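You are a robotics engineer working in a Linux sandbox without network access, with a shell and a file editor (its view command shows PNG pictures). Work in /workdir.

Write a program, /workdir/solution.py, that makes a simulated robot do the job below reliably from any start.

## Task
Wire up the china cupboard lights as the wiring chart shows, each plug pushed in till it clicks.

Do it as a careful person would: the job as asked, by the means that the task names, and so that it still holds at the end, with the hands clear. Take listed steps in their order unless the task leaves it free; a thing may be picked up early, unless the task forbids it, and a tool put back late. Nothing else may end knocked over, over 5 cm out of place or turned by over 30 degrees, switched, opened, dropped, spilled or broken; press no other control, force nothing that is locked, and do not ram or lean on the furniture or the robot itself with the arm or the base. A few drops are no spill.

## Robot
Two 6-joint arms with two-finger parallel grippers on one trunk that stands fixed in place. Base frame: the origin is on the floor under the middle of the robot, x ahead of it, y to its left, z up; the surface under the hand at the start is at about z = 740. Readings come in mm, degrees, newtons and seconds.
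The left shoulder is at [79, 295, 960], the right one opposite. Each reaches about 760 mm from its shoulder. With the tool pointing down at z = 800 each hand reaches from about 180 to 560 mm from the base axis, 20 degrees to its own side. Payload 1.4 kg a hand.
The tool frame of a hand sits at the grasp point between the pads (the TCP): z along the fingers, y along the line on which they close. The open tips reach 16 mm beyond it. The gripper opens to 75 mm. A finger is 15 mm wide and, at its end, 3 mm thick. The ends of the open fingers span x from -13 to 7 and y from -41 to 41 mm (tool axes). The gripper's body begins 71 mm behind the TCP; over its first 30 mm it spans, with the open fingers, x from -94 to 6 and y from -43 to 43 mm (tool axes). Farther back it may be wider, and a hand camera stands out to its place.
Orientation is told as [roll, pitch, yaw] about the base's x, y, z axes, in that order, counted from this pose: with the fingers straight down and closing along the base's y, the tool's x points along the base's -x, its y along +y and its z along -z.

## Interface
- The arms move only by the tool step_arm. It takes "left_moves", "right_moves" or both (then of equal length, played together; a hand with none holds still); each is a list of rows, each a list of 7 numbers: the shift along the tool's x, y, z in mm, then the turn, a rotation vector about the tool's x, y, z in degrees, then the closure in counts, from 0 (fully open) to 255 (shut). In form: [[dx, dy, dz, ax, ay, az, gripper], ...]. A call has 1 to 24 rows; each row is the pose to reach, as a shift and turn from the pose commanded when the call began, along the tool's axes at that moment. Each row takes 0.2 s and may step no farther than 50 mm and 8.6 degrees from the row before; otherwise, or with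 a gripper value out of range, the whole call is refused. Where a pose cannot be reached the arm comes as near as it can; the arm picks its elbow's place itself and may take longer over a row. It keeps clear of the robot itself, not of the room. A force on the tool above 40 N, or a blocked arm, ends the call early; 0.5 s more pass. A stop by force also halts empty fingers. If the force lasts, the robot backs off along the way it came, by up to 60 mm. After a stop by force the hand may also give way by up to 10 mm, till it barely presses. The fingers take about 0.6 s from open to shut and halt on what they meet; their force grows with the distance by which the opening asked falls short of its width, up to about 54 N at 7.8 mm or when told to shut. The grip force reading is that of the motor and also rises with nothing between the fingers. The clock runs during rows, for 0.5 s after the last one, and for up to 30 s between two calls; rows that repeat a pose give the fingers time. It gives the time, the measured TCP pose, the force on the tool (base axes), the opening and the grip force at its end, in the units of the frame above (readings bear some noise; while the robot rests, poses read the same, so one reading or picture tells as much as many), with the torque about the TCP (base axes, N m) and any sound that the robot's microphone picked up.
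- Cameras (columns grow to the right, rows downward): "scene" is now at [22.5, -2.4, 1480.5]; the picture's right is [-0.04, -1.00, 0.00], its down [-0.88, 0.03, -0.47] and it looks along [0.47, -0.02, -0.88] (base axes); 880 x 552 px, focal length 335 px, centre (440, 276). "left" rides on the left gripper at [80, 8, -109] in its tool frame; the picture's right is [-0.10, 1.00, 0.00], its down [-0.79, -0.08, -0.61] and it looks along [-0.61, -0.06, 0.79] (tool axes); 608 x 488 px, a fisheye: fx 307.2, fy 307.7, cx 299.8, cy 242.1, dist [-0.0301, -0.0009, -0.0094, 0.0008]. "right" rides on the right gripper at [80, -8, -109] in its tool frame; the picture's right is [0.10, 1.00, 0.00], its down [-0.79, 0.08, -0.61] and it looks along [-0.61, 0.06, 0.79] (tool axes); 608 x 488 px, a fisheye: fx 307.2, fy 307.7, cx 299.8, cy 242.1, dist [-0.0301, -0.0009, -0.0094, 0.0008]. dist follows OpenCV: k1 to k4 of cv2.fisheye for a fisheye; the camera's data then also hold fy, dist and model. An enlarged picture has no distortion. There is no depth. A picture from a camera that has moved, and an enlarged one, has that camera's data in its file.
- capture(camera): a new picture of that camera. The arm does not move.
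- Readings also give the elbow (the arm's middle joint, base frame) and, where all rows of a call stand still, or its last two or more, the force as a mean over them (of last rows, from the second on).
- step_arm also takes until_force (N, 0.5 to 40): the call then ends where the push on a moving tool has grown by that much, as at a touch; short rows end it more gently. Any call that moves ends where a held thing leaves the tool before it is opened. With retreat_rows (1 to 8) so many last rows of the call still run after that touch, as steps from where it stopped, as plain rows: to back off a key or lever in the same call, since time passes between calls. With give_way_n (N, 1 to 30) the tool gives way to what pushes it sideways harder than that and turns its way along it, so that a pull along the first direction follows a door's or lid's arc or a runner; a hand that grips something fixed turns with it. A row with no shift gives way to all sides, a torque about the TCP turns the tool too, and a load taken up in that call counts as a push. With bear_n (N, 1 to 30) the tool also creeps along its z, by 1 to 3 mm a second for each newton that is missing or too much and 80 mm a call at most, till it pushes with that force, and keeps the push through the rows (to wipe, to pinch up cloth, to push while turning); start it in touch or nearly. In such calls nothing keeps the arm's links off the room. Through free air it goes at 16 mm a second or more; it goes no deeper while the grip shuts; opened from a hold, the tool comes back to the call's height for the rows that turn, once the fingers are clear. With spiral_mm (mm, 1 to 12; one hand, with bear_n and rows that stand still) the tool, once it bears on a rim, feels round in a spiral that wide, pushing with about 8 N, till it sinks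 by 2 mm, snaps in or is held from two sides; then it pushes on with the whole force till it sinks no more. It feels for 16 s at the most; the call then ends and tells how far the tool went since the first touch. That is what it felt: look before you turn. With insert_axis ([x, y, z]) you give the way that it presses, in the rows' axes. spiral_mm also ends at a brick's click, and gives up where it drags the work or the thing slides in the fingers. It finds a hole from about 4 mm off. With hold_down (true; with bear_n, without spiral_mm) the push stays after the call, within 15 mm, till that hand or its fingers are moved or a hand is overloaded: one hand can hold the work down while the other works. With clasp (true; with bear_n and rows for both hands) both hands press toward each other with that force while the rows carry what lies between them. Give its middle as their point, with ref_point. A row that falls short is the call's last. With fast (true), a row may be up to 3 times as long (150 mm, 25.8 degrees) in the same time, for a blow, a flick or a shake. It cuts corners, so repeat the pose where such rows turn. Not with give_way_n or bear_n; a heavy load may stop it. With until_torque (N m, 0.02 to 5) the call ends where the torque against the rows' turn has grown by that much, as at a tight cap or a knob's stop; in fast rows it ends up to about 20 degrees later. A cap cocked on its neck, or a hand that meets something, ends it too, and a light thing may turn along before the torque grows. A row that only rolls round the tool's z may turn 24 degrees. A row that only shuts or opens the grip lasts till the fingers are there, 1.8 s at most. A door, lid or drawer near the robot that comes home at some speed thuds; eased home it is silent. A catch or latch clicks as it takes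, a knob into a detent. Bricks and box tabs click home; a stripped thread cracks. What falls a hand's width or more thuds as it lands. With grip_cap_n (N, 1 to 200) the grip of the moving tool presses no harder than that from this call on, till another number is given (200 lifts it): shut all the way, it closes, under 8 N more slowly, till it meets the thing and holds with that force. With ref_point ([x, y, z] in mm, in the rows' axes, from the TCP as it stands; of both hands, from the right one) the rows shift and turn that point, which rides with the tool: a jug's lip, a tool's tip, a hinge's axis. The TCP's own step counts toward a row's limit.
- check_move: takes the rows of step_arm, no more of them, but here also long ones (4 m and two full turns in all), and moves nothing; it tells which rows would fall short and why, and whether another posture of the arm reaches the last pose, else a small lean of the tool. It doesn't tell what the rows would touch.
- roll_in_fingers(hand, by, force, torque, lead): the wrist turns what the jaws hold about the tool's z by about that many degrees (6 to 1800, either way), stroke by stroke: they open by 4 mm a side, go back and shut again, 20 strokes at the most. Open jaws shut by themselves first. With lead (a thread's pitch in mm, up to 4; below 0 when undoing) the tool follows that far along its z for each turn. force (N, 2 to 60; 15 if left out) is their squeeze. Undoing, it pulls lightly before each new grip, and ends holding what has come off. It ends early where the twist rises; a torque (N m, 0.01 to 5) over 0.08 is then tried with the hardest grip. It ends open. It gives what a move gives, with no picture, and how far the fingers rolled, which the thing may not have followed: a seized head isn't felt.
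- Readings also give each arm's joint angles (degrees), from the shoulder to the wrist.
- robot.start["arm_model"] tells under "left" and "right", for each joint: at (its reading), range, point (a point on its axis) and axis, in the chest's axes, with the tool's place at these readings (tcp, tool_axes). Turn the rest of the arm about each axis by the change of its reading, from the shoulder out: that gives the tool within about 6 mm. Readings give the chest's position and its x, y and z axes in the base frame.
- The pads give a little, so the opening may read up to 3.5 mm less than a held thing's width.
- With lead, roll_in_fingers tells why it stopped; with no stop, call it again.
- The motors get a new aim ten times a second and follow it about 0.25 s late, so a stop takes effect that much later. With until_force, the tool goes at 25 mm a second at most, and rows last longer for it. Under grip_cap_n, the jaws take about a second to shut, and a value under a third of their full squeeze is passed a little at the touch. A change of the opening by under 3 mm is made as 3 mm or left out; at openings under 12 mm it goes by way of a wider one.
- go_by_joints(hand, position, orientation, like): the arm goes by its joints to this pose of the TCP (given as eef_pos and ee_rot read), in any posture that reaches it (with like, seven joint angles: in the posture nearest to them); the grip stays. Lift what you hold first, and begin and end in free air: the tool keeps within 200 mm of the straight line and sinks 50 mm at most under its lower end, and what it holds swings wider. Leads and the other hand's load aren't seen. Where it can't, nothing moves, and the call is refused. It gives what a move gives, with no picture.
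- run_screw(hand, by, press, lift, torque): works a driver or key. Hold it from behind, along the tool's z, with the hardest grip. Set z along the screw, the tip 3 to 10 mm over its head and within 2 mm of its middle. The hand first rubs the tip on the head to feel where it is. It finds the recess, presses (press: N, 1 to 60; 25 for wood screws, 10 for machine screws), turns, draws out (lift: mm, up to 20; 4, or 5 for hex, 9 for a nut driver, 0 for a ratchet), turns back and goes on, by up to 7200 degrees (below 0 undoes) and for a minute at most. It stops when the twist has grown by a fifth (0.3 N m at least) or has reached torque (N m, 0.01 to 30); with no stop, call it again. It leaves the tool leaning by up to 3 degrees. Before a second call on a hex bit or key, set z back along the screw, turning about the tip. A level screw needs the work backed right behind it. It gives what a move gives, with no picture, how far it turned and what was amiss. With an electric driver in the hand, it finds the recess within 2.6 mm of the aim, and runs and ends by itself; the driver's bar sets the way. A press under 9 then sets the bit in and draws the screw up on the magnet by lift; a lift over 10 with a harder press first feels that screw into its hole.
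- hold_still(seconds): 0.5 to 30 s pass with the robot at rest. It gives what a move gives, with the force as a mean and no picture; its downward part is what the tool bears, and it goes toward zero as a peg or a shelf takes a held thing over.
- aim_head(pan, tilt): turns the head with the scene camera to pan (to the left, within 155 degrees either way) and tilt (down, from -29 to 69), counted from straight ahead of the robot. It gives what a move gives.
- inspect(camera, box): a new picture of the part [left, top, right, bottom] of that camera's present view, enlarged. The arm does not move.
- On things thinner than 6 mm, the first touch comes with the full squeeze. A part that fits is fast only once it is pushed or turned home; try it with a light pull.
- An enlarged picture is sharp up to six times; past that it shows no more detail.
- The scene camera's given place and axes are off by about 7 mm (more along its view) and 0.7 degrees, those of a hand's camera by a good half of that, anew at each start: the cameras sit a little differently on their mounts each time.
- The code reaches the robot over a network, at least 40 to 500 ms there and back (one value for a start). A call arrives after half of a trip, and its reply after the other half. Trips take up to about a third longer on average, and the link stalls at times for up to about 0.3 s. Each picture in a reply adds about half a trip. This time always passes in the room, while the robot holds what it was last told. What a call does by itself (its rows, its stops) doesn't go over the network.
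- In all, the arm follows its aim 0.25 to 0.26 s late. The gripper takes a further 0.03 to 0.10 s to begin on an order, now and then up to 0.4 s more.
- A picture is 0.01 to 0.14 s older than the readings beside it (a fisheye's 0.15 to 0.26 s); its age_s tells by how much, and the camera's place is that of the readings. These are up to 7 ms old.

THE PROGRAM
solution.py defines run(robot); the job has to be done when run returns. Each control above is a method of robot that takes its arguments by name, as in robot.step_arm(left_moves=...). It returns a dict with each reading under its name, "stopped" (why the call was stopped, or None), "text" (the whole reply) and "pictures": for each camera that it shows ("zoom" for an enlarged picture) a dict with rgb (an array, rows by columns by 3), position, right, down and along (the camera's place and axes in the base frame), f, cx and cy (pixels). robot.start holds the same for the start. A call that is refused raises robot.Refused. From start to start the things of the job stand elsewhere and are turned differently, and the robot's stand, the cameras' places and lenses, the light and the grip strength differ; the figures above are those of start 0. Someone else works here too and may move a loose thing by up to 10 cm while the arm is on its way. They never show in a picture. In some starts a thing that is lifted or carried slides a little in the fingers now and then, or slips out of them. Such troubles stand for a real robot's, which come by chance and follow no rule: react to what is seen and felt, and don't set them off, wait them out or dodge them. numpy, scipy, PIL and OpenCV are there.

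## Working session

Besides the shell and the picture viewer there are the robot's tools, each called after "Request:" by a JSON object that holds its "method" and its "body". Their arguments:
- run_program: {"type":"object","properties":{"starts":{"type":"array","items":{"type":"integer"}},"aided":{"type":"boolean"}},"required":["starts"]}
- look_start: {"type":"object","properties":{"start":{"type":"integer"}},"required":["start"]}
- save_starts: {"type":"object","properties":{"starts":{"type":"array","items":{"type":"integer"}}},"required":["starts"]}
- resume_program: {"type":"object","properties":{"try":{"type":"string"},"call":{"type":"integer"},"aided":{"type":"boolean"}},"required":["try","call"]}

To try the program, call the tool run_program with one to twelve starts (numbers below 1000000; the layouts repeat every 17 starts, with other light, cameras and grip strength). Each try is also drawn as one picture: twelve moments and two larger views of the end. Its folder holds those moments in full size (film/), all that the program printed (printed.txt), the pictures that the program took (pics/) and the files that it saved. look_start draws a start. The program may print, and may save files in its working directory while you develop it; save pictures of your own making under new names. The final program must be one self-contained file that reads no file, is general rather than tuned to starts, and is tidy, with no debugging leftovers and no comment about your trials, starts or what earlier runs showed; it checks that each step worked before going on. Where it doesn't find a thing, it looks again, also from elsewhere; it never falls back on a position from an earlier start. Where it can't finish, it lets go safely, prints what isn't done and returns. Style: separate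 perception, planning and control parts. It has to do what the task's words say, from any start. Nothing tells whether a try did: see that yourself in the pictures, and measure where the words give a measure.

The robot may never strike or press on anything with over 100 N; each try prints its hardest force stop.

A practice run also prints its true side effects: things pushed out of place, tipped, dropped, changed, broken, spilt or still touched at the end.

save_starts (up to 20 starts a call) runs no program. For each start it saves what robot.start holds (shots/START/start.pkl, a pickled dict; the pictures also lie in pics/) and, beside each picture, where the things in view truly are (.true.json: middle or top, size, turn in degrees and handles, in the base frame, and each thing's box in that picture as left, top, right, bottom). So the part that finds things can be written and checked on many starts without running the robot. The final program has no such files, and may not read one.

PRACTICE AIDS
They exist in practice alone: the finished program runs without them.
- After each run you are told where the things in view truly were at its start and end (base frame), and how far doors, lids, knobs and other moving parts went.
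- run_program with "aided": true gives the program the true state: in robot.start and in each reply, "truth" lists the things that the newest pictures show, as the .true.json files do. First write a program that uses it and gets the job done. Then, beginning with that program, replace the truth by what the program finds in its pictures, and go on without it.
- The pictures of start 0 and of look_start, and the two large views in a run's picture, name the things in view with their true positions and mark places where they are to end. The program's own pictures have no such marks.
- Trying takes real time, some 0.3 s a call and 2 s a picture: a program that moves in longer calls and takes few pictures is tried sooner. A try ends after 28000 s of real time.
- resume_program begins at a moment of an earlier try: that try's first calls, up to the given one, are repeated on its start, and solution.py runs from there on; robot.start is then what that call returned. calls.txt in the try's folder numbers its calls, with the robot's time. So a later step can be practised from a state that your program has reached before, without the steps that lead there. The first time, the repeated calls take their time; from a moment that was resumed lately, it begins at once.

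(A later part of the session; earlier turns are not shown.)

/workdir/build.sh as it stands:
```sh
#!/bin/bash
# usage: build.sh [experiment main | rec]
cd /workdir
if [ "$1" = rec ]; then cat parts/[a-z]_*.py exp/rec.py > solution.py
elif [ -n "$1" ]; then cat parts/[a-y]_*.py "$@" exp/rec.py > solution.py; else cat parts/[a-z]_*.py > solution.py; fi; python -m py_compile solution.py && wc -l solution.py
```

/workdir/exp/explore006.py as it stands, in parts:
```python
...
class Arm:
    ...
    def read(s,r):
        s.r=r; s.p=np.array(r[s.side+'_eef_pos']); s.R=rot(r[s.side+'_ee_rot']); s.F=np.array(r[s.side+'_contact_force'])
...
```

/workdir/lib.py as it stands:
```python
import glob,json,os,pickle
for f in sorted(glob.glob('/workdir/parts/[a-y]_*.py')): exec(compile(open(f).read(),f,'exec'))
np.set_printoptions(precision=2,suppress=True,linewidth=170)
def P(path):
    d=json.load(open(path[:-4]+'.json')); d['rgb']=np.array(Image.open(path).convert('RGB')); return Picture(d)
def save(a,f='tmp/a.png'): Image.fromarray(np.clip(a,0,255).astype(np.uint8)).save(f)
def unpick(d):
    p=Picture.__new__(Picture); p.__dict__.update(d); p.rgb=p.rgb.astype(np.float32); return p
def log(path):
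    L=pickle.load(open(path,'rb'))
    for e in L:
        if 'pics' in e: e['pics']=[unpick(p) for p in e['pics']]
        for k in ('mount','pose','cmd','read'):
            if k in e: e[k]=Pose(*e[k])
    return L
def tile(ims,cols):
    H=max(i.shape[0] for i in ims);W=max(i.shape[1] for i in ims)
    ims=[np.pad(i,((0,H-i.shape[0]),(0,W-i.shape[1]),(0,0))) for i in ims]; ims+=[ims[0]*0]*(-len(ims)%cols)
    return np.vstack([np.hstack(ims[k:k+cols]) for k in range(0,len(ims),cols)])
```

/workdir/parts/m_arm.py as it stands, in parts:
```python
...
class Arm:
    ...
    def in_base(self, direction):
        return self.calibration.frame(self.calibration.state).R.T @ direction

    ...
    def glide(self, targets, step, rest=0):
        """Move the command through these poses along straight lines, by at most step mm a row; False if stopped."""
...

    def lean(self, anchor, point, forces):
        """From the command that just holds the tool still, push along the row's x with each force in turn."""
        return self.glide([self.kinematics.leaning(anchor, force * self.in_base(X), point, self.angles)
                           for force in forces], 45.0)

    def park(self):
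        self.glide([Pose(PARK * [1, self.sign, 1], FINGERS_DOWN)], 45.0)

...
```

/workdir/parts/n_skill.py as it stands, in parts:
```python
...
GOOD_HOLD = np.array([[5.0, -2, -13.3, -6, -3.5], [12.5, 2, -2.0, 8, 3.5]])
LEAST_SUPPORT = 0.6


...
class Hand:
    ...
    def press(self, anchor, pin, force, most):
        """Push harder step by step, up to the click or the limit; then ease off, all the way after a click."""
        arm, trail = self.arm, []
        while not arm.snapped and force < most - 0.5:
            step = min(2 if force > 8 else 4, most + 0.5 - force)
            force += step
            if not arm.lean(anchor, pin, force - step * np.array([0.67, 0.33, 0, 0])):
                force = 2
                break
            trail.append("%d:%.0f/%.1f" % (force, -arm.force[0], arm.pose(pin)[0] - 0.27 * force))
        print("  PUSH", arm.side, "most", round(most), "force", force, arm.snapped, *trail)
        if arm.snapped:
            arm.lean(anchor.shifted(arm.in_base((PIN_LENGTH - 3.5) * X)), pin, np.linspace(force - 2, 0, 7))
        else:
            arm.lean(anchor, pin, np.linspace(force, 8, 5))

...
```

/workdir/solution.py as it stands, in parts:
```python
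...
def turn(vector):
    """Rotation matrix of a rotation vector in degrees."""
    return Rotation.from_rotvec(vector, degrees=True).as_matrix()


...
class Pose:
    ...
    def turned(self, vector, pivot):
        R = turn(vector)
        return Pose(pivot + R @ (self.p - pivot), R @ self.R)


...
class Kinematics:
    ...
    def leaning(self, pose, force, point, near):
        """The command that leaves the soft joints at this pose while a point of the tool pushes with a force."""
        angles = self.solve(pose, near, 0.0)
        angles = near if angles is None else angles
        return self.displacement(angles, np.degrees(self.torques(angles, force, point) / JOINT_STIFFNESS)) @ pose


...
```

```bash
cd /workdir; grep -v -E ' (state|tip|see|opening|down|cord|felt|widths) ' runs/026_start8/log.txt | cut -c1-200; grep -v -E ' (state|tip|see|opening|down|cord|felt|widths|SURVEY) ' runs/026_start3/log.txt | cut -c1-200
```

```text
13 left mount [  80.4    7.7 -108.4] [  82.3   11.4 -109.8] [  82.3   11.4 -109.8] 3
21 right mount [  80.5   -8.5 -109.9] [  79.1   -4.8 -107.8] [  79.1   -4.8 -107.9] 3
26 SURVEY w7[-78,335,26 -56,290,26] r6[-164,209,6 -159,159,6] w8[-71,-79,-16 -58,-22,-12]c b7[-90,-192,-10 -82,-142,-6]c w10[-76,-251,-8 -82,-301,-6]cc
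26 LIFT left red175>None pitch 0
44 SURVEY w8[-78,336,26 -56,290,26] r6[-97,146,-2 -165,209,12] w9[-71,-79,-16 -58,-22,-12]c b7[-90,-192,-10 -82,-142,-6]c w9[-76,-251,-8 -82,-301,-6]cc
44 LIFT left red166>395 pitch 1
66 SURVEY r5[-78,363,-10 -86,411,-4] w10[-78,336,26 -56,290,26]cc w8[-71,-79,-16 -58,-22,-12]c b7[-90,-192,-10 -82,-142,-6]c w9[-76,-251,-8 -82,-301,-6]cc
66 LIFT left white274>85 pitch 1
88 SURVEY r5[-78,361,-10 -86,411,-4] w7[-88,72,2 -98,90,-10] w8[-70,-78,-16 -46,-31,-12]c b7[-90,-193,-10 -82,-142,-6]c w10[-76,-251,-8 -82,-301,-6]cc
88 LIFT right blue-155>245 pitch -14
108 SURVEY r5[-78,361,-10 -86,411,-4] b6[-91,246,16 -85,278,10] w7[-88,72,2 -98,90,-10] w7[-46,-31,-12 -67,-80,-16] w7[-82,-301,-6 -75,-251,-8]
108 LIFT right white-34>-95 pitch 1
129 SURVEY r5[-78,361,-10 -86,411,-4] b6[-91,246,16 -85,278,10] w7[-88,72,2 -98,90,-10] w7[-88,-104,2 -91,-52,12] w7[-82,-301,-6 -75,-251,-8]
129 LIFT left white86>85 pitch 0
151 SURVEY r6[-78,361,-10 -86,411,-4] b6[-91,246,16 -85,278,10] w7[-85,69,0 -90,110,2] w7[-88,-104,2 -91,-52,12] w6[-76,-251,-8 -82,-301,-6]
151 MOVE left white [-91.  110.3] (-36.0, 0) ('light A', 'A') None
168 SETBACK the plug is not seen between the fingers
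178 SURVEY r6[-78,361,-10 -86,411,-4] b10[-91,246,16 -85,278,10]cc w8[-81,160,0 -83,73,-22] w7[-88,-104,2 -91,-52,12] w7[-76,-251,-8 -82,-301,-6]
178 LIFT left white134>85 pitch 0
200 SURVEY r6[-78,361,-10 -86,411,-4] b6[-91,246,16 -85,278,10] w6[-86,72,0 -91,115,4] w7[-88,-104,2 -91,-52,12] w7[-76,-251,-8 -82,-301,-6]
200 MOVE right white [-91.5 115.9] (-36.0, 0) ('light A', 'A') None
211   miss [ 0.3 -0.7]
214   miss [ 0.3 -1.3]
217   miss [ 0.9 -0.2]
229   PUSH right most 31 force 23 True 9:10/0.8 11:13/1.5 13:12/1.7 15:14/1.9 17:21/2.6 19:19/3.2 21:19/3.5 23:24/7.3
237 SURVEY r5[-78,361,-10 -86,411,-4] b6[-91,246,16 -85,278,10] w10[lA -81,76,-26] w7[-88,-104,4 -91,-52,12] w6[-82,-301,-6 -76,-251,-8]
237 MOVE left white [-81.9  76. ] (-36.0, 0) ('splitter', 'A') None
248   miss [1.5 1.6]
251   miss [-2.3  1.4]
254   miss [-0.8  0.6]
263   PUSH left most 32 force 17 True 9:11/2.0 11:10/2.7 13:12/3.2 15:13/4.1 17:14/7.4
271 SURVEY r5[-78,361,-10 -86,411,-4] b6[-91,246,16 -85,278,10] w7[-91,-52,12 -88,-104,4] w6[-76,-251,-8 -82,-301,-6]
271 MOVE left blue [-85.4 278.4] (-36.0, 0) ('dimmer', 'OUT') None
282   miss [-1.2  1.2]
285   miss [-1.3  2.3]
288   miss [0.4 0.4]
295   PUSH left most 23 force 13 True 9:10/4.8 11:8/6.5 13:11/8.9
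303 SURVEY r5[-78,361,-10 -86,411,-4] b11[dOUT -80,243,16] w7[-91,-52,12 -88,-104,4] w6[-76,-251,-8 -82,-301,-6]
303 MOVE left blue [-80.7 243.1] (-36.0, 0) ('splitter', 'IN') None
314   miss [1.9 2.4]
317   miss [-0.6  0.3]
324   PUSH left most 31 force 13 True 9:9/4.0 11:12/4.8 13:14/8.6
332 SURVEY r5[-78,361,-10 -86,411,-4] w7[-91,-52,12 -88,-104,4] w7[-76,-251,-8 -82,-301,-6]
332 MOVE left red [-86.6 411.7] (-36.0, -12) ('supply', 'OUT') None
348   miss [ 0.5 -0.8]
351   miss [0.7 2.9]
354   miss [-0.3 -0.1]
365   PUSH left most 21 force 21 False 9:10/1.3 11:10/2.5 13:13/2.7 15:14/2.9 17:16/3.5 19:19/3.6 21:20/4.0
367   ROLLED -46
371   PUSH left most 31 force 17 True 11:12/2.2 13:13/2.2 15:15/2.9 17:17/5.1
379 SURVEY r5[sOUT -79,361,-10] w7[-91,-52,12 -88,-104,4] w6[-76,-251,-8 -82,-301,-6]
379 MOVE left red [-79.  361.6] (-36.0, 0) ('dimmer', 'IN') None
390   miss [0.3 1. ]
393   miss [-0.9  1.7]
396   miss [-0.7  0.3]
406   PUSH left most 22 force 19 True 9:7/1.0 11:11/2.2 13:13/2.9 15:15/3.3 17:17/3.6 19:17/7.1
414 SURVEY w7[-91,-52,12 -88,-104,4] w6[-76,-251,-8 -82,-301,-6]
414 MOVE left white [-91.5 -52.8] (-36.0, 0) ('splitter', 'B') None
426   miss [-1.6  3. ]
429   miss [-1.  -0.5]
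432   miss [-0.2  1.6]
435   miss [-0.3 -0. ]
446   PUSH left most 33 force 21 True 9:10/1.8 11:10/2.8 13:11/3.3 15:15/3.5 17:16/4.1 19:16/5.0 21:19/8.7
454 SURVEY w10[sB -84,-99,-26] w6[-76,-251,-8 -82,-301,-6]
454 MOVE right white [-84.5 -99.9] (-36.0, 0) ('light B', 'B') None
471   miss [ 3.4 -0.4]
474   miss [ 0.6 -1.4]
477   miss [-0.1  2.1]
480   miss [-0.2 -0.5]
491   PUSH right most 21 force 21 True 9:9/0.2 11:11/1.5 13:12/1.8 15:14/2.2 17:15/2.6 19:17/2.8 21:18/6.9
499 SURVEY w6[-82,-301,-6 -76,-251,-8]
499 MOVE right white [ -82.4 -301.2] (-36.0, 0) ('light C', 'C') None
510   miss [ 0.9 -2.4]
513   miss [0.3 0.9]
516   miss [ 0.3 -1.8]
519   miss [-0.2 -0.1]
525   PUSH right most 23 force 11 True 9:9/3.3 11:10/6.3
533 SURVEY w11[lC -73,-252,2]
533 MOVE right white [ -73.6 -252.1] (-36.0, 0) ('splitter', 'C') None
544   miss [-1.1 -2.1]
547   miss [1.2 1.4]
550   miss [ 0.4 -1. ]
561   PUSH right most 24 force 21 True 9:9/1.0 11:12/1.6 13:13/1.7 15:16/1.7 17:17/2.1 19:18/2.7 21:18/6.5
569 SURVEY
569 END 10 setbacks 1 lifts 7 moves 11
13 left mount [  79.8    7.7 -108.8] [  82.5    2.7 -112.2] [  82.4    2.6 -112.2] 3
21 right mount [  79.6   -7.5 -110. ] [  83.8  -11.2 -109.7] [  83.8  -11.2 -109.8] 3
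26 LIFT right white-289>-275 pitch 0
47 LIFT left white379>85 pitch -2
68 LIFT left red216>395 pitch -2
88 LIFT right blue-120>245 pitch -13
109 LIFT left blue248>245 pitch -2
130 LIFT right white-55>-95 pitch 0
151 MOVE left white [-91.9 104.9] (-36.0, 0) ('light A', 'A') None
162   miss [-1.3 -0. ]
165   miss [-1.9 -0.1]
168   miss [1.1 0.2]
174   PUSH left most 26 force 11 True 9:9/3.3 11:9/6.8
182 MOVE right white [-87.1  67. ] (-36.0, 0) ('splitter', 'A') None
199   miss [4.5 0.2]
202   miss [0.6 0.7]
209   PUSH right most 24 force 13 True 9:10/2.0 11:11/3.8 13:12/6.3
217 MOVE left blue [-95.3 269. ] (-36.0, 0) ('dimmer', 'OUT') None
228   miss [-1.5 -1.5]
231   miss [-0.7  0.2]
237   PUSH left most 24 force 11 True 9:7/2.9 11:9/6.2
245 MOVE right blue [-86.7 221. ] (-36.0, 0) ('splitter', 'IN') None
262   miss [1.5 0.9]
265   miss [0.4 2. ]
268   miss [ 0.6 -0.1]
279   PUSH right most 24 force 21 True 9:9/1.9 11:11/2.1 13:11/2.6 15:14/2.9 17:19/3.2 19:17/5.2 21:19/6.3
287 MOVE left red [-100.9  426.3] (-36.0, 0) ('supply', 'OUT') None
298   miss [-2.1 -1.9]
301   miss [-0.5  0.3]
313   STOP stopped in row 4 (left hand): the arm was blocked; the commanded pose is now the measured one
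313   PUSH left most 22 force 2 False 9:11/0.9 11:8/1.8 13:13/1.7 15:14/2.4 17:18/3.1 19:17/3.2 21:20/3.7
315   ROLLED 42
319   PUSH left most 30 force 17 True 11:14/3.1 13:15/2.9 15:15/2.6 17:17/4.0
327 MOVE left red [-91.9 381.9] (-36.0, 0) ('dimmer', 'IN') None
338   miss [0.4 3.8]
341   miss [-0.2  0.3]
353   STOP stopped in row 4 (left hand): the arm was blocked; the commanded pose is now the measured one
353   PUSH left most 24 force 2 False 9:9/1.7 11:15/2.3 13:18/2.4 15:12/2.7 17:16/3.0 19:18/2.9 21:19/3.6
355   ROLLED 46
364   PUSH left most 35 force 27 True 11:10/2.5 13:12/2.2 15:14/2.1 17:15/1.5 19:16/1.2 21:18/1.3 23:18/1.1 25:20/1.0 27:21/3.6
372 MOVE right white [-92.8 -58.9] (-36.0, 0) ('splitter', 'B') None
389   miss [-1.9  2.4]
392   miss [0.7 1.8]
395   miss [ 0.5 -0.4]
407   PUSH right most 23 force 23 True 9:9/1.4 11:11/1.9 13:12/1.9 15:13/2.3 17:16/2.8 19:18/2.9 21:20/3.4 23:21/7.2
415 MOVE right white [ -81.7 -102.1] (-36.0, 0) ('light B', 'B') None
432   miss [-2.1  2.6]
435   miss [-1.3  1.5]
438   miss [-0.8 -0.3]
448   PUSH right most 22 force 19 True 9:9/1.6 11:11/2.2 13:13/2.6 15:15/2.9 17:18/3.9 19:17/7.6
456 MOVE right white [ -78.4 -286.8] (-36.0, 0) ('light C', 'C') None
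473   miss [-1.1  1.3]
476   miss [-1.3  2.8]
479   miss [-0.8 -0. ]
491   PUSH right most 23 force 23 True 9:10/0.7 11:10/1.5 13:13/2.0 15:14/2.4 17:16/2.4 19:18/3.1 21:16/3.5 23:17/6.4
499 MOVE right white [ -84.9 -240. ] (-36.0, 0) ('splitter', 'C') None
516   miss [-2.5  2.7]
519   miss [-0.4  2.3]
522   miss [0.8 0.4]
531   PUSH right most 22 force 17 True 9:9/2.1 11:12/2.6 13:12/2.8 15:14/3.3 17:14/6.0
539 SURVEY
539 END 10 setbacks 0 lifts 6 moves 10
```

View /workdir/runs/026_start3/film.png

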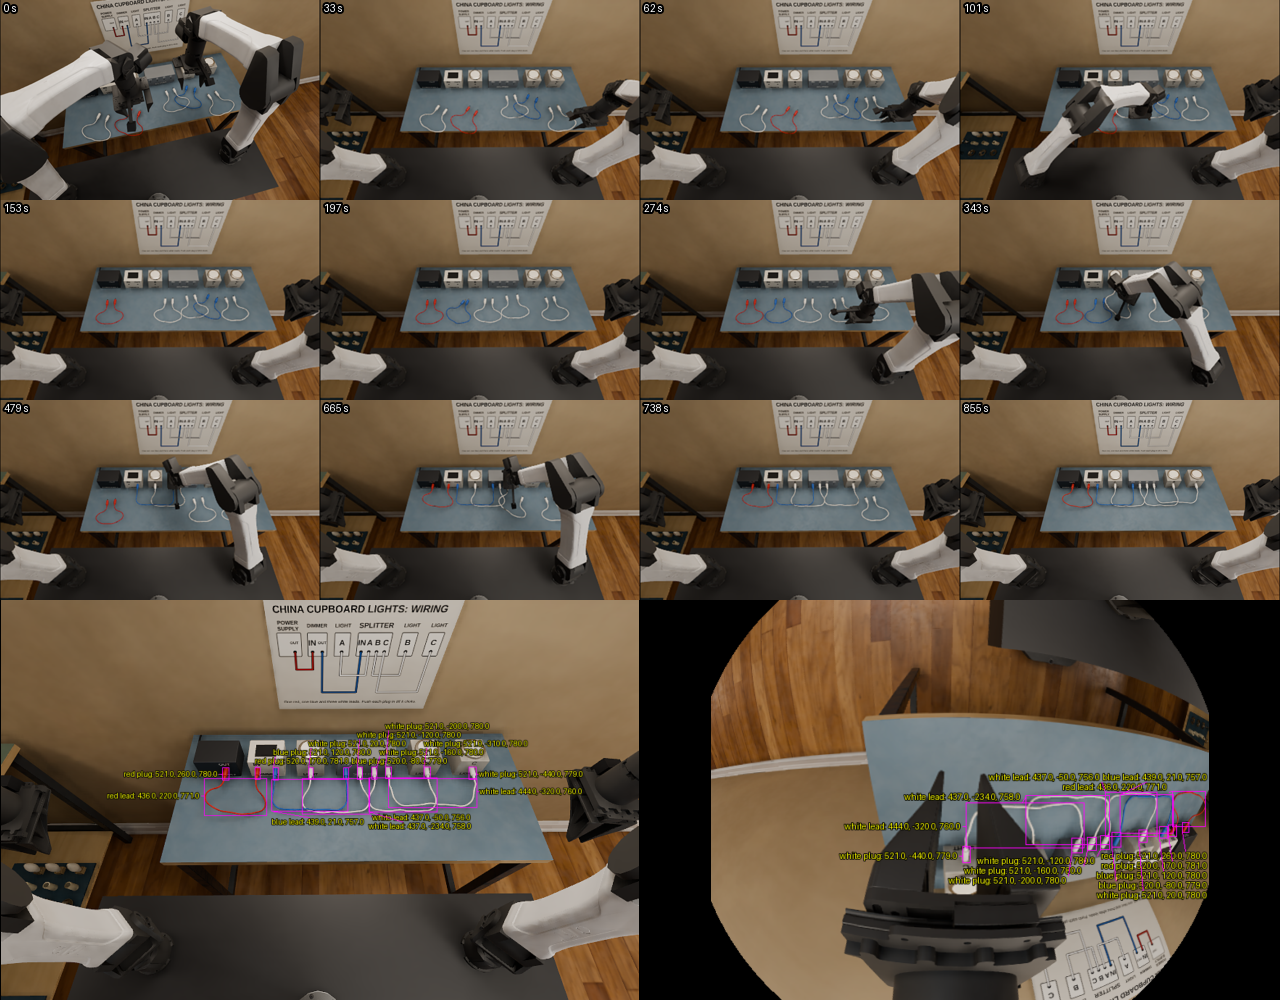

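```bash
cd /workdir && python - <<'EOF'
def sub(f,a,b):
    s=open(f).read(); assert s.count(a)==1,(f,a,s.count(a)); open(f,'w').write(s.replace(a,b))
def cut(f,a,b,new):
    s=open(f).read(); i=s.index(a); j=s.index(b,i); open(f,'w').write(s[:i]+new+s[j:])
f='parts/m_arm.py'
cut(f,"    def lean(","    def park(",'''    def lean(self, anchor, point, forces, twists=None):
        """From the command that just holds the tool still, push a point of it along the row's x with each force in turn."""
        way = self.in_base(X)
        return self.glide([self.kinematics.leaning(anchor.turned(twist * way, anchor(point)), force * way, point, self.angles)
                           for force, twist in zip(forces, twists or itertools.repeat(0))], 45.0)

''')
f='parts/n_skill.py'
sub(f,"force - step * np.array([0.67, 0.33, 0, 0])):","force - step * np.array([0.6, 0.3, 0, 0, 0, 0, 0]), WIGGLE if self.arm.robot.n>len(self.arm.robot.old) else None):")
sub(f,"LEAST_SUPPORT = 0.6","LEAST_SUPPORT = 0.6\nWIGGLE = (3, 5, 3, -3, -5, -3, 0)  # twisting a plug while it is pushed eases the friction")
EOF
./build.sh rec; echo '{"try":"026_start3","call":305}' > exp/resume.json; sed -n '300,307p' runs/026_start3/calls.txt | cut -c1-150; cat >> solution.py <<'EOF'
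MOST_MOVES=12
EOF
```

```text
1847 solution.py
300 511.6 s capture
301 511.9 s inspect
302 515.0 s step_arm
303 516.8 s step_arm
304 517.0 s capture
305 517.3 s inspect
306 519.8 s step_arm
307 521.3 s step_arm
```

```bash
cd /workdir && ./build.sh rec
```

```text
1847 solution.py
```

Request:
{"method": "resume_program", "body": {"try": "026_start3", "call": 305}}

```text
start 3: the program ran to its end; ended at 863 s after 213 calls; force stops 0; side effects: none; picture: runs/027_start3/film.png
truly, at the start (base frame, mm): red lead middle [309.0, 79.0, 742.0]; red plug middle [393.0, 59.0, 746.0], turned -120.0 degrees; red plug middle [368.0, 16.0, 746.0], turned -120.0 degrees; blue lead middle [384.0, -262.0, 744.0]; blue plug middle [469.0, -279.0, 746.0], turned -119.0 degrees; blue plug middle [445.0, -323.0, 746.0], turned -119.0 degrees; white lead middle [317.0, 240.0, 742.0]; white plug middle [402.0, 225.0, 746.0], turned -117.0 degrees; white plug middle [379.0, 181.0, 746.0], turned -117.0 degrees; white lead middle [381.0, -194.0, 743.0]; white plug middle [460.0, -159.0, 746.0], turned -83.0 degrees; white plug middle [466.0, -207.0, 747.0], turned -82.0 degrees; white lead middle [308.0, -430.0, 742.0]; white plug middle [384.0, -388.0, 746.0], turned -78.0 degrees; white plug middle [394.0, -437.0, 746.0], turned -78.0 degrees
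truly, at the end (base frame, mm): red lead middle [436.0, 216.0, 761.0]; red plug middle [521.0, 260.0, 780.0], turned -90.0 degrees; red plug middle [519.0, 170.0, 780.0], turned -91.0 degrees; blue lead middle [439.0, 21.0, 756.0]; blue plug middle [521.0, 120.0, 780.0], turned -90.0 degrees; blue plug middle [520.0, -80.0, 779.0], turned -90.0 degrees; white lead middle [437.0, -49.0, 756.0]; white plug middle [521.0, 20.0, 780.0], turned -89.0 degrees; white plug middle [521.0, -120.0, 780.0], turned -90.0 degrees; white lead middle [437.0, -235.0, 757.0]; white plug middle [520.0, -160.0, 779.0], turned -89.0 degrees; white plug middle [521.0, -310.0, 780.0], turned -90.0 degrees; white lead middle [445.0, -320.0, 759.0]; white plug middle [521.0, -200.0, 780.0], turned -90.0 degrees; white plug middle [521.0, -440.0, 780.0], turned -91.0 degrees
END 10 setbacks 0 lifts 6 moves 10
```

```bash
cd /workdir; awk '$1>=300' runs/027_start3/log.txt | grep -v -E ' (state|tip|see|opening|down|cord|felt|widths|SURVEY) ' | cut -c1-200
```

```text
301   miss [-0.5  0.3]
310   PUSH left most 22 force 17 True 9:9/0.9 11:12/1.7 13:11/2.8 15:16/4.5 17:12/7.1
318 MOVE left red [-93.2 382.4] (-36.0, 0) ('dimmer', 'IN') None
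329   miss [-0.9 -0.7]
332   miss [-0.4 -0.7]
340   PUSH left most 23 force 15 True 9:10/2.9 11:11/3.6 13:15/4.6 15:19/6.3
348 MOVE right white [-92.9 -58.9] (-36.0, 0) ('splitter', 'B') None
365   miss [ 1.9 -1.3]
368   miss [0.7 3. ]
371   miss [-0.3 -1.7]
374   miss [0.1 0.1]
386   PUSH right most 22 force 22.80844442028485 True 9:9/2.3 11:10/2.6 13:11/3.0 15:10/3.3 17:11/3.8 19:16/5.0 21:16/5.7 22:19/7.0
394 MOVE right white [ -83.  -102.2] (-36.0, 0) ('light B', 'B') None
411   miss [ 0.6 -0.2]
414   miss [0.5 2. ]
417   miss [-0.3  1.5]
420   miss [-0.2 -1.3]
423   miss [-0.5  0.3]
432   PUSH right most 21 force 17 True 9:10/2.7 11:12/3.6 13:12/4.2 15:12/5.6 17:15/7.9
440 MOVE right white [ -78.5 -286.8] (-36.0, 0) ('light C', 'C') None
457   miss [ 1.9 -1.4]
460   miss [-1.4  2.5]
463   miss [-0.  -0.9]
472   PUSH right most 23 force 17 True 9:9/2.1 11:13/3.0 13:8/3.4 15:17/4.7 17:15/6.9
480 MOVE right white [ -84.8 -239.9] (-36.0, 0) ('splitter', 'C') None
491   miss [ 0.2 -0.1]
494   miss [0.6 2.2]
497   miss [-0.5 -1.7]
500   miss [-0.   1.7]
503   miss [-0.3  0. ]
510   PUSH right most 22 force 13 True 9:11/3.2 11:10/5.2 13:13/7.2
518 SURVEY
518 END 10 setbacks 0 lifts 6 moves 10
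```

```bash
cd /workdir && awk '$1>=151 && $1<=178' runs/026_start8/log.txt | cut -c1-200; python view.py cols=3 w=480 026_8:158,161,162,164,165,168
```

```text
151 SURVEY r6[-78,361,-10 -86,411,-4] b6[-91,246,16 -85,278,10] w7[-85,69,0 -90,110,2] w7[-88,-104,2 -91,-52,12] w6[-76,-251,-8 -82,-301,-6]
151 MOVE left white [-91.  110.3] (-36.0, 0) ('light A', 'A') None
154   see [0.7 0.5] 0.94 [0.1 2.  1.4 0.5]
154   opening 30 clutter 0.0
156   down [ 1.9 -1.5  0.5] [-0.2  0.3  1. ]
158   state [ 3.5 -0.3 -9.6 -0.6 -0.2] 0.76 11.3
162   down [-0.6  1.2  0.5] [-2.1  1.6  3.5]
164   state [10.2 -0.3 -9.8  0.3  0.2] 0.63 11.3
168   state [ 9.5 -0.2 -9.8  1.2  0.3] 0.46 11.3
168 SETBACK the plug is not seen between the fingers
171   down [-0.1  0.1  0.5] [0.1 0.8 3. ]
178 SURVEY r6[-78,361,-10 -86,411,-4] b10[-91,246,16 -85,278,10]cc w8[-81,160,0 -83,73,-22] w7[-88,-104,2 -91,-52,12] w7[-76,-251,-8 -82,-301,-6]
178 LIFT left white134>85 pitch 0Traceback (most recent call last):
  File "/workdir/view.py", line 26, in <module>
    e=tape(run)[int(n)]; im=pic(run,int(n))['rgb']
                            ~~~^^^^^^^^^^^^
  File "/workdir/view.py", line 9, in pic
    def pic(run,n): return list(_unpack(tape(run)[n][2])['pictures'].values())[0]
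                           ~~~~~~~~~~~~~~~~~~~~~~~~~~~~~~~~~~~~~~~~~~~~~~~~~~~^^^
IndexError: list index out of range
```

View /workdir/tmp/a.png

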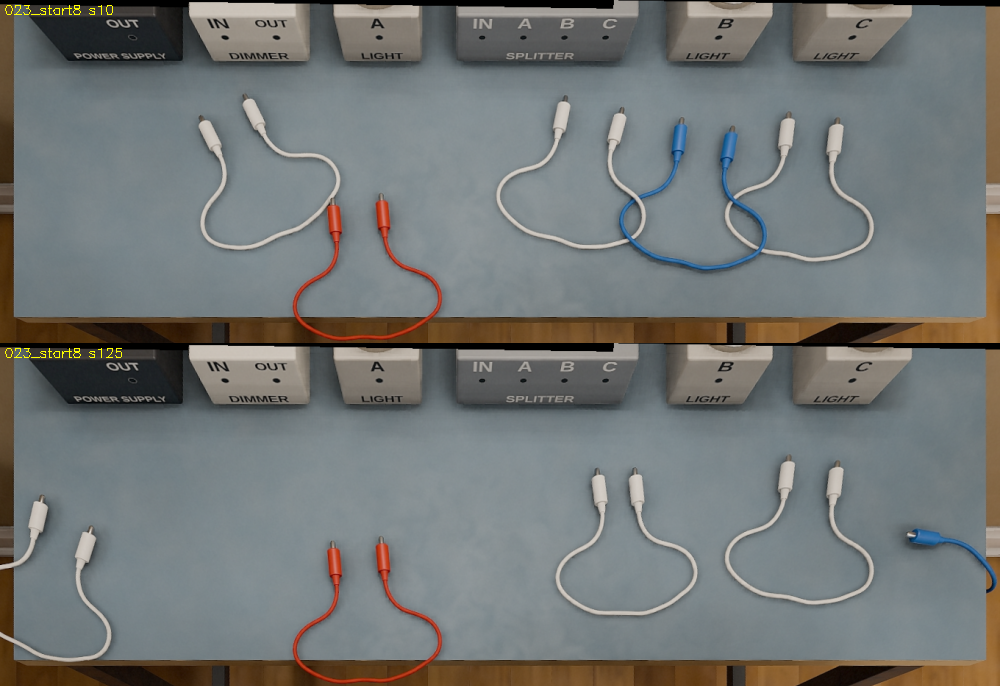

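```bash
cd /workdir && python view.py cols=3 w=480 026_8:158,164,168,167,211,248
```

```text
(no output)
```

View /workdir/tmp/a.png

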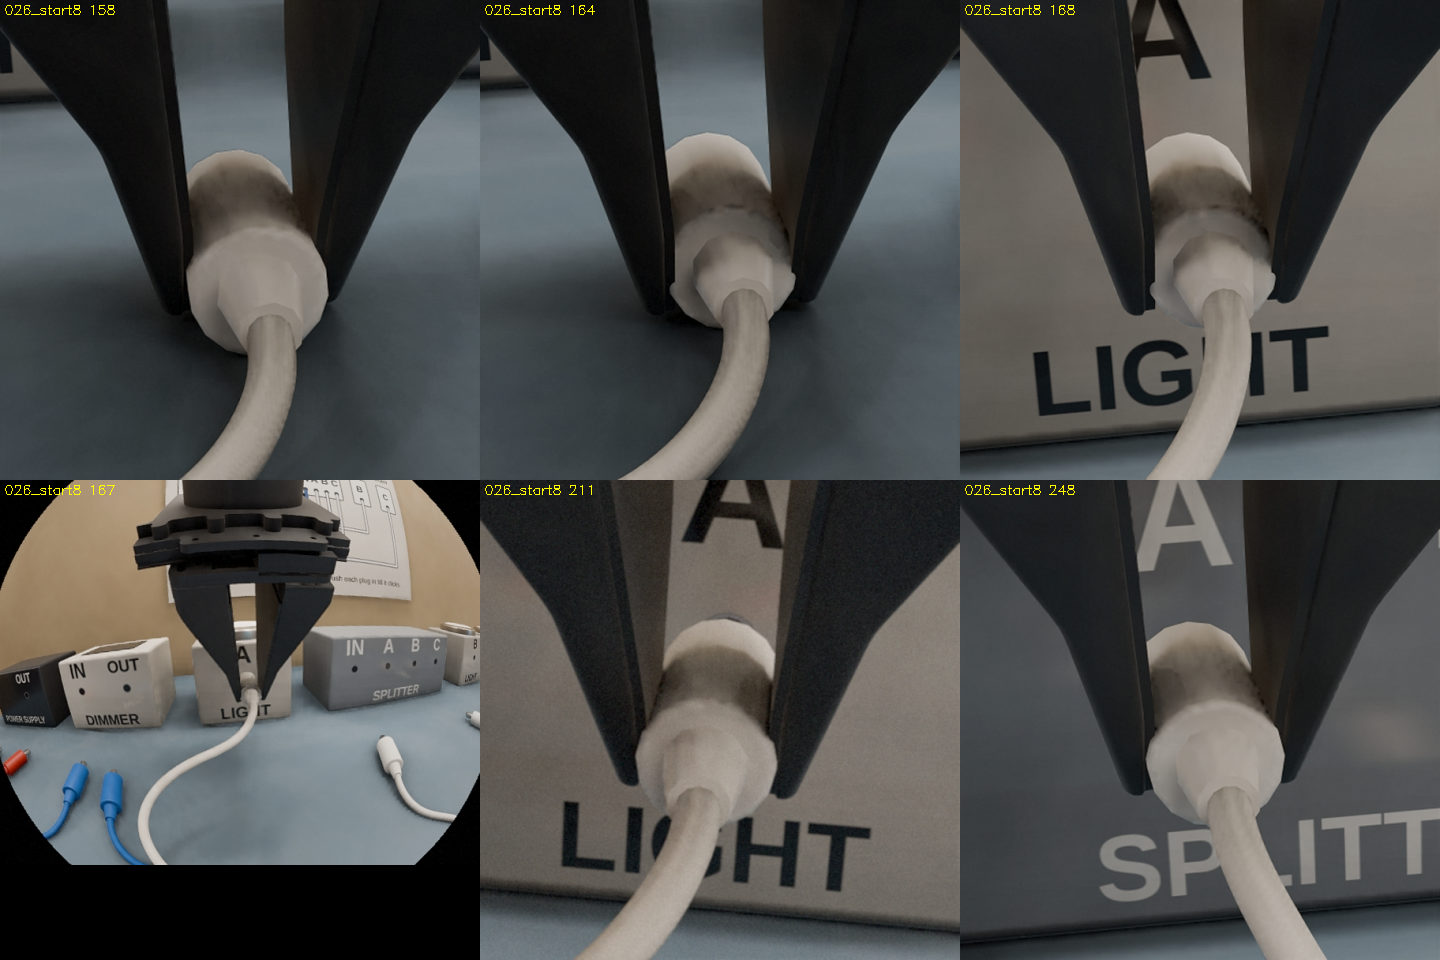

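```bash
cd /workdir && for r in 026_start8 026_start3 027_start3; do grep -E ' (MOVE|see|down|state) ' runs/$r/log.txt | awk '/MOVE/{printf "\n%s %s %s: ",$1,$3,$4; d=0; next} /see/{printf "see %s %s",$3,$4; next} /down/{d=1; printf " | down %s %s",$3,$4; next} /state/&&d{d=0; $1="";$2=""; printf " ->%s",$0}' ; done
```

```text
151 left white: see [0.7 0.5] | down [ 1.9 ->  [ 3.5 -0.3 -9.6 -0.6 -0.2] 0.76 11.3 | down [-0.6 1.2 ->  [10.2 -0.3 -9.8 0.3 0.2] 0.63 11.3 | down [-0.1 0.1
200 right white: see [1.1 0.4] | down [0.4 1.1 ->  [ 6.3 0.2 -9.6 -0.5 0.1] 0.91 11.3
237 left white: see [ 1.5 | down [-0.9 1.4 ->  [ 6.3 -0.3 -9.7 0.5 -0.3] 0.81 11.3
271 left blue: see [1.3 0.5] | down [ 0.5 ->  [ 5.3 -0.3 -9.9 -0.6 -0.4] 0.76 11.3
303 left blue: see [1.3 0.9] | down [-0.6 0.9 ->  [ 7.1 -0.4 -10. 0.2 0.1] 0.76 11.3
332 left red: see [0.6 0.1] | down [1.2 0.9 ->  [ 3.8 -0.3 -9.7 -1.2 0.4] 0.79 11.3 | down [-0.3 1. ->  [10.4 -0.4 -9.8 1.4 0.2] 0.68 11.3
379 left red: see [1. 0.2] | down [ 0.2 ->  [ 5.4 -0.3 -9.7 -0.5 0. ] 0.75 11.3
414 left white: see [1. 0.8] | down [ 0.2 ->  [ 6.4 -0.4 -9.8 -0.1 -0.1] 0.79 12.1
454 right white: see [ 2. | down [-0.3 -0.5 ->  [ 4.4 0.1 -9.6 -0.2 0. ] 0.89 11.3 | down [-1.5 0. ->  [11.1 0.2 -9.8 1.4 -0.7] 0.78 11.3
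499 right white: see [2. 0.2] | down [-1. -1. ->  [ 5.2 0.1 -9.6 -0.4 -0.2] 0.88 11.3
533 right white: see [1.7 0.5] | down [-0.4 -0.1 ->  [ 6.3 0.2 -9.6 -0.3 0.5] 0.93 11.3
151 left white: see [1.3 0. | down [-0.5 0.8 ->  [ 8.2 -0.3 -9.8 -0. 0.4] 0.91 11.9
182 right white: see [ 0.3 | down [ 1. ->  [ 4.5 0.1 -9.4 -0.1 0.6] 0.85 11.9 | down [1.5 1.7 ->  [ 8.9 0.1 -9.8 -0.2 0.4] 0.72 11.9
217 left blue: see [1.3 0.2] | down [-1.4 0.2 ->  [ 8.7 -0.4 -9.8 -0.2 0.2] 0.78 11.9
245 right blue: see [1.1 0.1] | down [1.1 0.1 ->  [ 4.9 0.1 -9.8 -0.2 0.8] 0.83 11.9 | down [0.6 0.3 ->  [10.1 0.1 -9.8 -0.2 0.1] 0.8 11.9
287 left red: see [1.6 0.7] | down [-0.7 0.3 ->  [ 7.5 -0.4 -9.9 -0.4 0.5] 0.93 11.9
327 left red: see [0.7 0.3] | down [-0.1 0.2 ->  [ 8.4 -0.4 -9.8 0.1 0.5] 0.9 11.9
372 right white: see [0.7 1. | down [ 1.6 ->  [ 4. 0.1 -9.4 -0.2 0.5] 0.82 11.9 | down [0.7 0.1 ->  [ 9.4 0.2 -9.8 0.4 0.5] 0.8 11.9
415 right white: see [ 2.6 | down [ 1.4 ->  [ 2.5 0.1 -9.6 -0.3 0.5] 0.83 11.9 | down [0.5 0. ->  [ 9.2 0.2 -9.8 0.1 0.5] 0.8 11.9
456 right white: see [0.7 0.7] | down [ 0.1 ->  [ 4.3 0.1 -9.4 -0.2 0.6] 0.84 11.9 | down [ 0.6 ->  [ 9.4 0.2 -9.8 0.3 0.7] 0.83 11.9
499 right white: see [1. 0.9] | down [ 0.5 ->  [ 4. 0.1 -9.2 -0.1 0.6] 0.86 11.9 | down [-0. 0. ->  [ 9.3 0.2 -9.8 0.2 0.5] 0.81 11.9
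151 left white: see [1.3 0. | down [-0.5 0.8 ->  [ 8.2 -0.3 -9.8 -0. 0.4] 0.91 11.9
182 right white: see [ 0.3 | down [ 1. ->  [ 4.5 0.1 -9.4 -0.1 0.6] 0.85 11.9 | down [1.5 1.7 ->  [ 8.9 0.1 -9.8 -0.2 0.4] 0.72 11.9
217 left blue: see [1.3 0.2] | down [-1.4 0.2 ->  [ 8.7 -0.4 -9.8 -0.2 0.2] 0.78 11.9
245 right blue: see [1.1 0.1] | down [1.1 0.1 ->  [ 4.9 0.1 -9.8 -0.2 0.8] 0.83 11.9 | down [0.6 0.3 ->  [10.1 0.1 -9.8 -0.2 0.1] 0.8 11.9
287 left red: see [1.6 0.7] | down [-0.7 0.3 ->  [ 7.5 -0.4 -9.9 -0.4 0.5] 0.93 11.9
318 left red: see [1.5 0.6] | down [-1.2 -0.1 ->  [ 7.9 -0.4 -9.8 -0.1 0.5] 0.93 11.9
348 right white: see [1. 0.9] | down [ 0.9 ->  [ 4. 0.1 -9.5 -0.1 0.7] 0.85 11.9 | down [ 0.1 ->  [10. 0.2 -9.8 0.1 0.4] 0.7 11.9
394 right white: see [ 2.8 | down [ 0.5 ->  [ 3.9 0.1 -9.4 -0.8 0.6] 0.82 11.9 | down [ 0.3 ->  [10.2 0.2 -9.8 1.7 0.4] 0.76 11.9
440 right white: see [1.2 0.8] | down [-0.9 0.4 ->  [ 4.8 0.1 -9.4 0.2 0.6] 0.84 11.9 | down [ 2.4 ->  [ 7.6 0.1 -9.8 -0.5 0.5] 0.85 11.9
480 right white: see [0.8 0.9] | down [-1.1 -0.2 ->  [ 5.7 0.1 -9.3 0.8 0.5] 0.83 11.9
```

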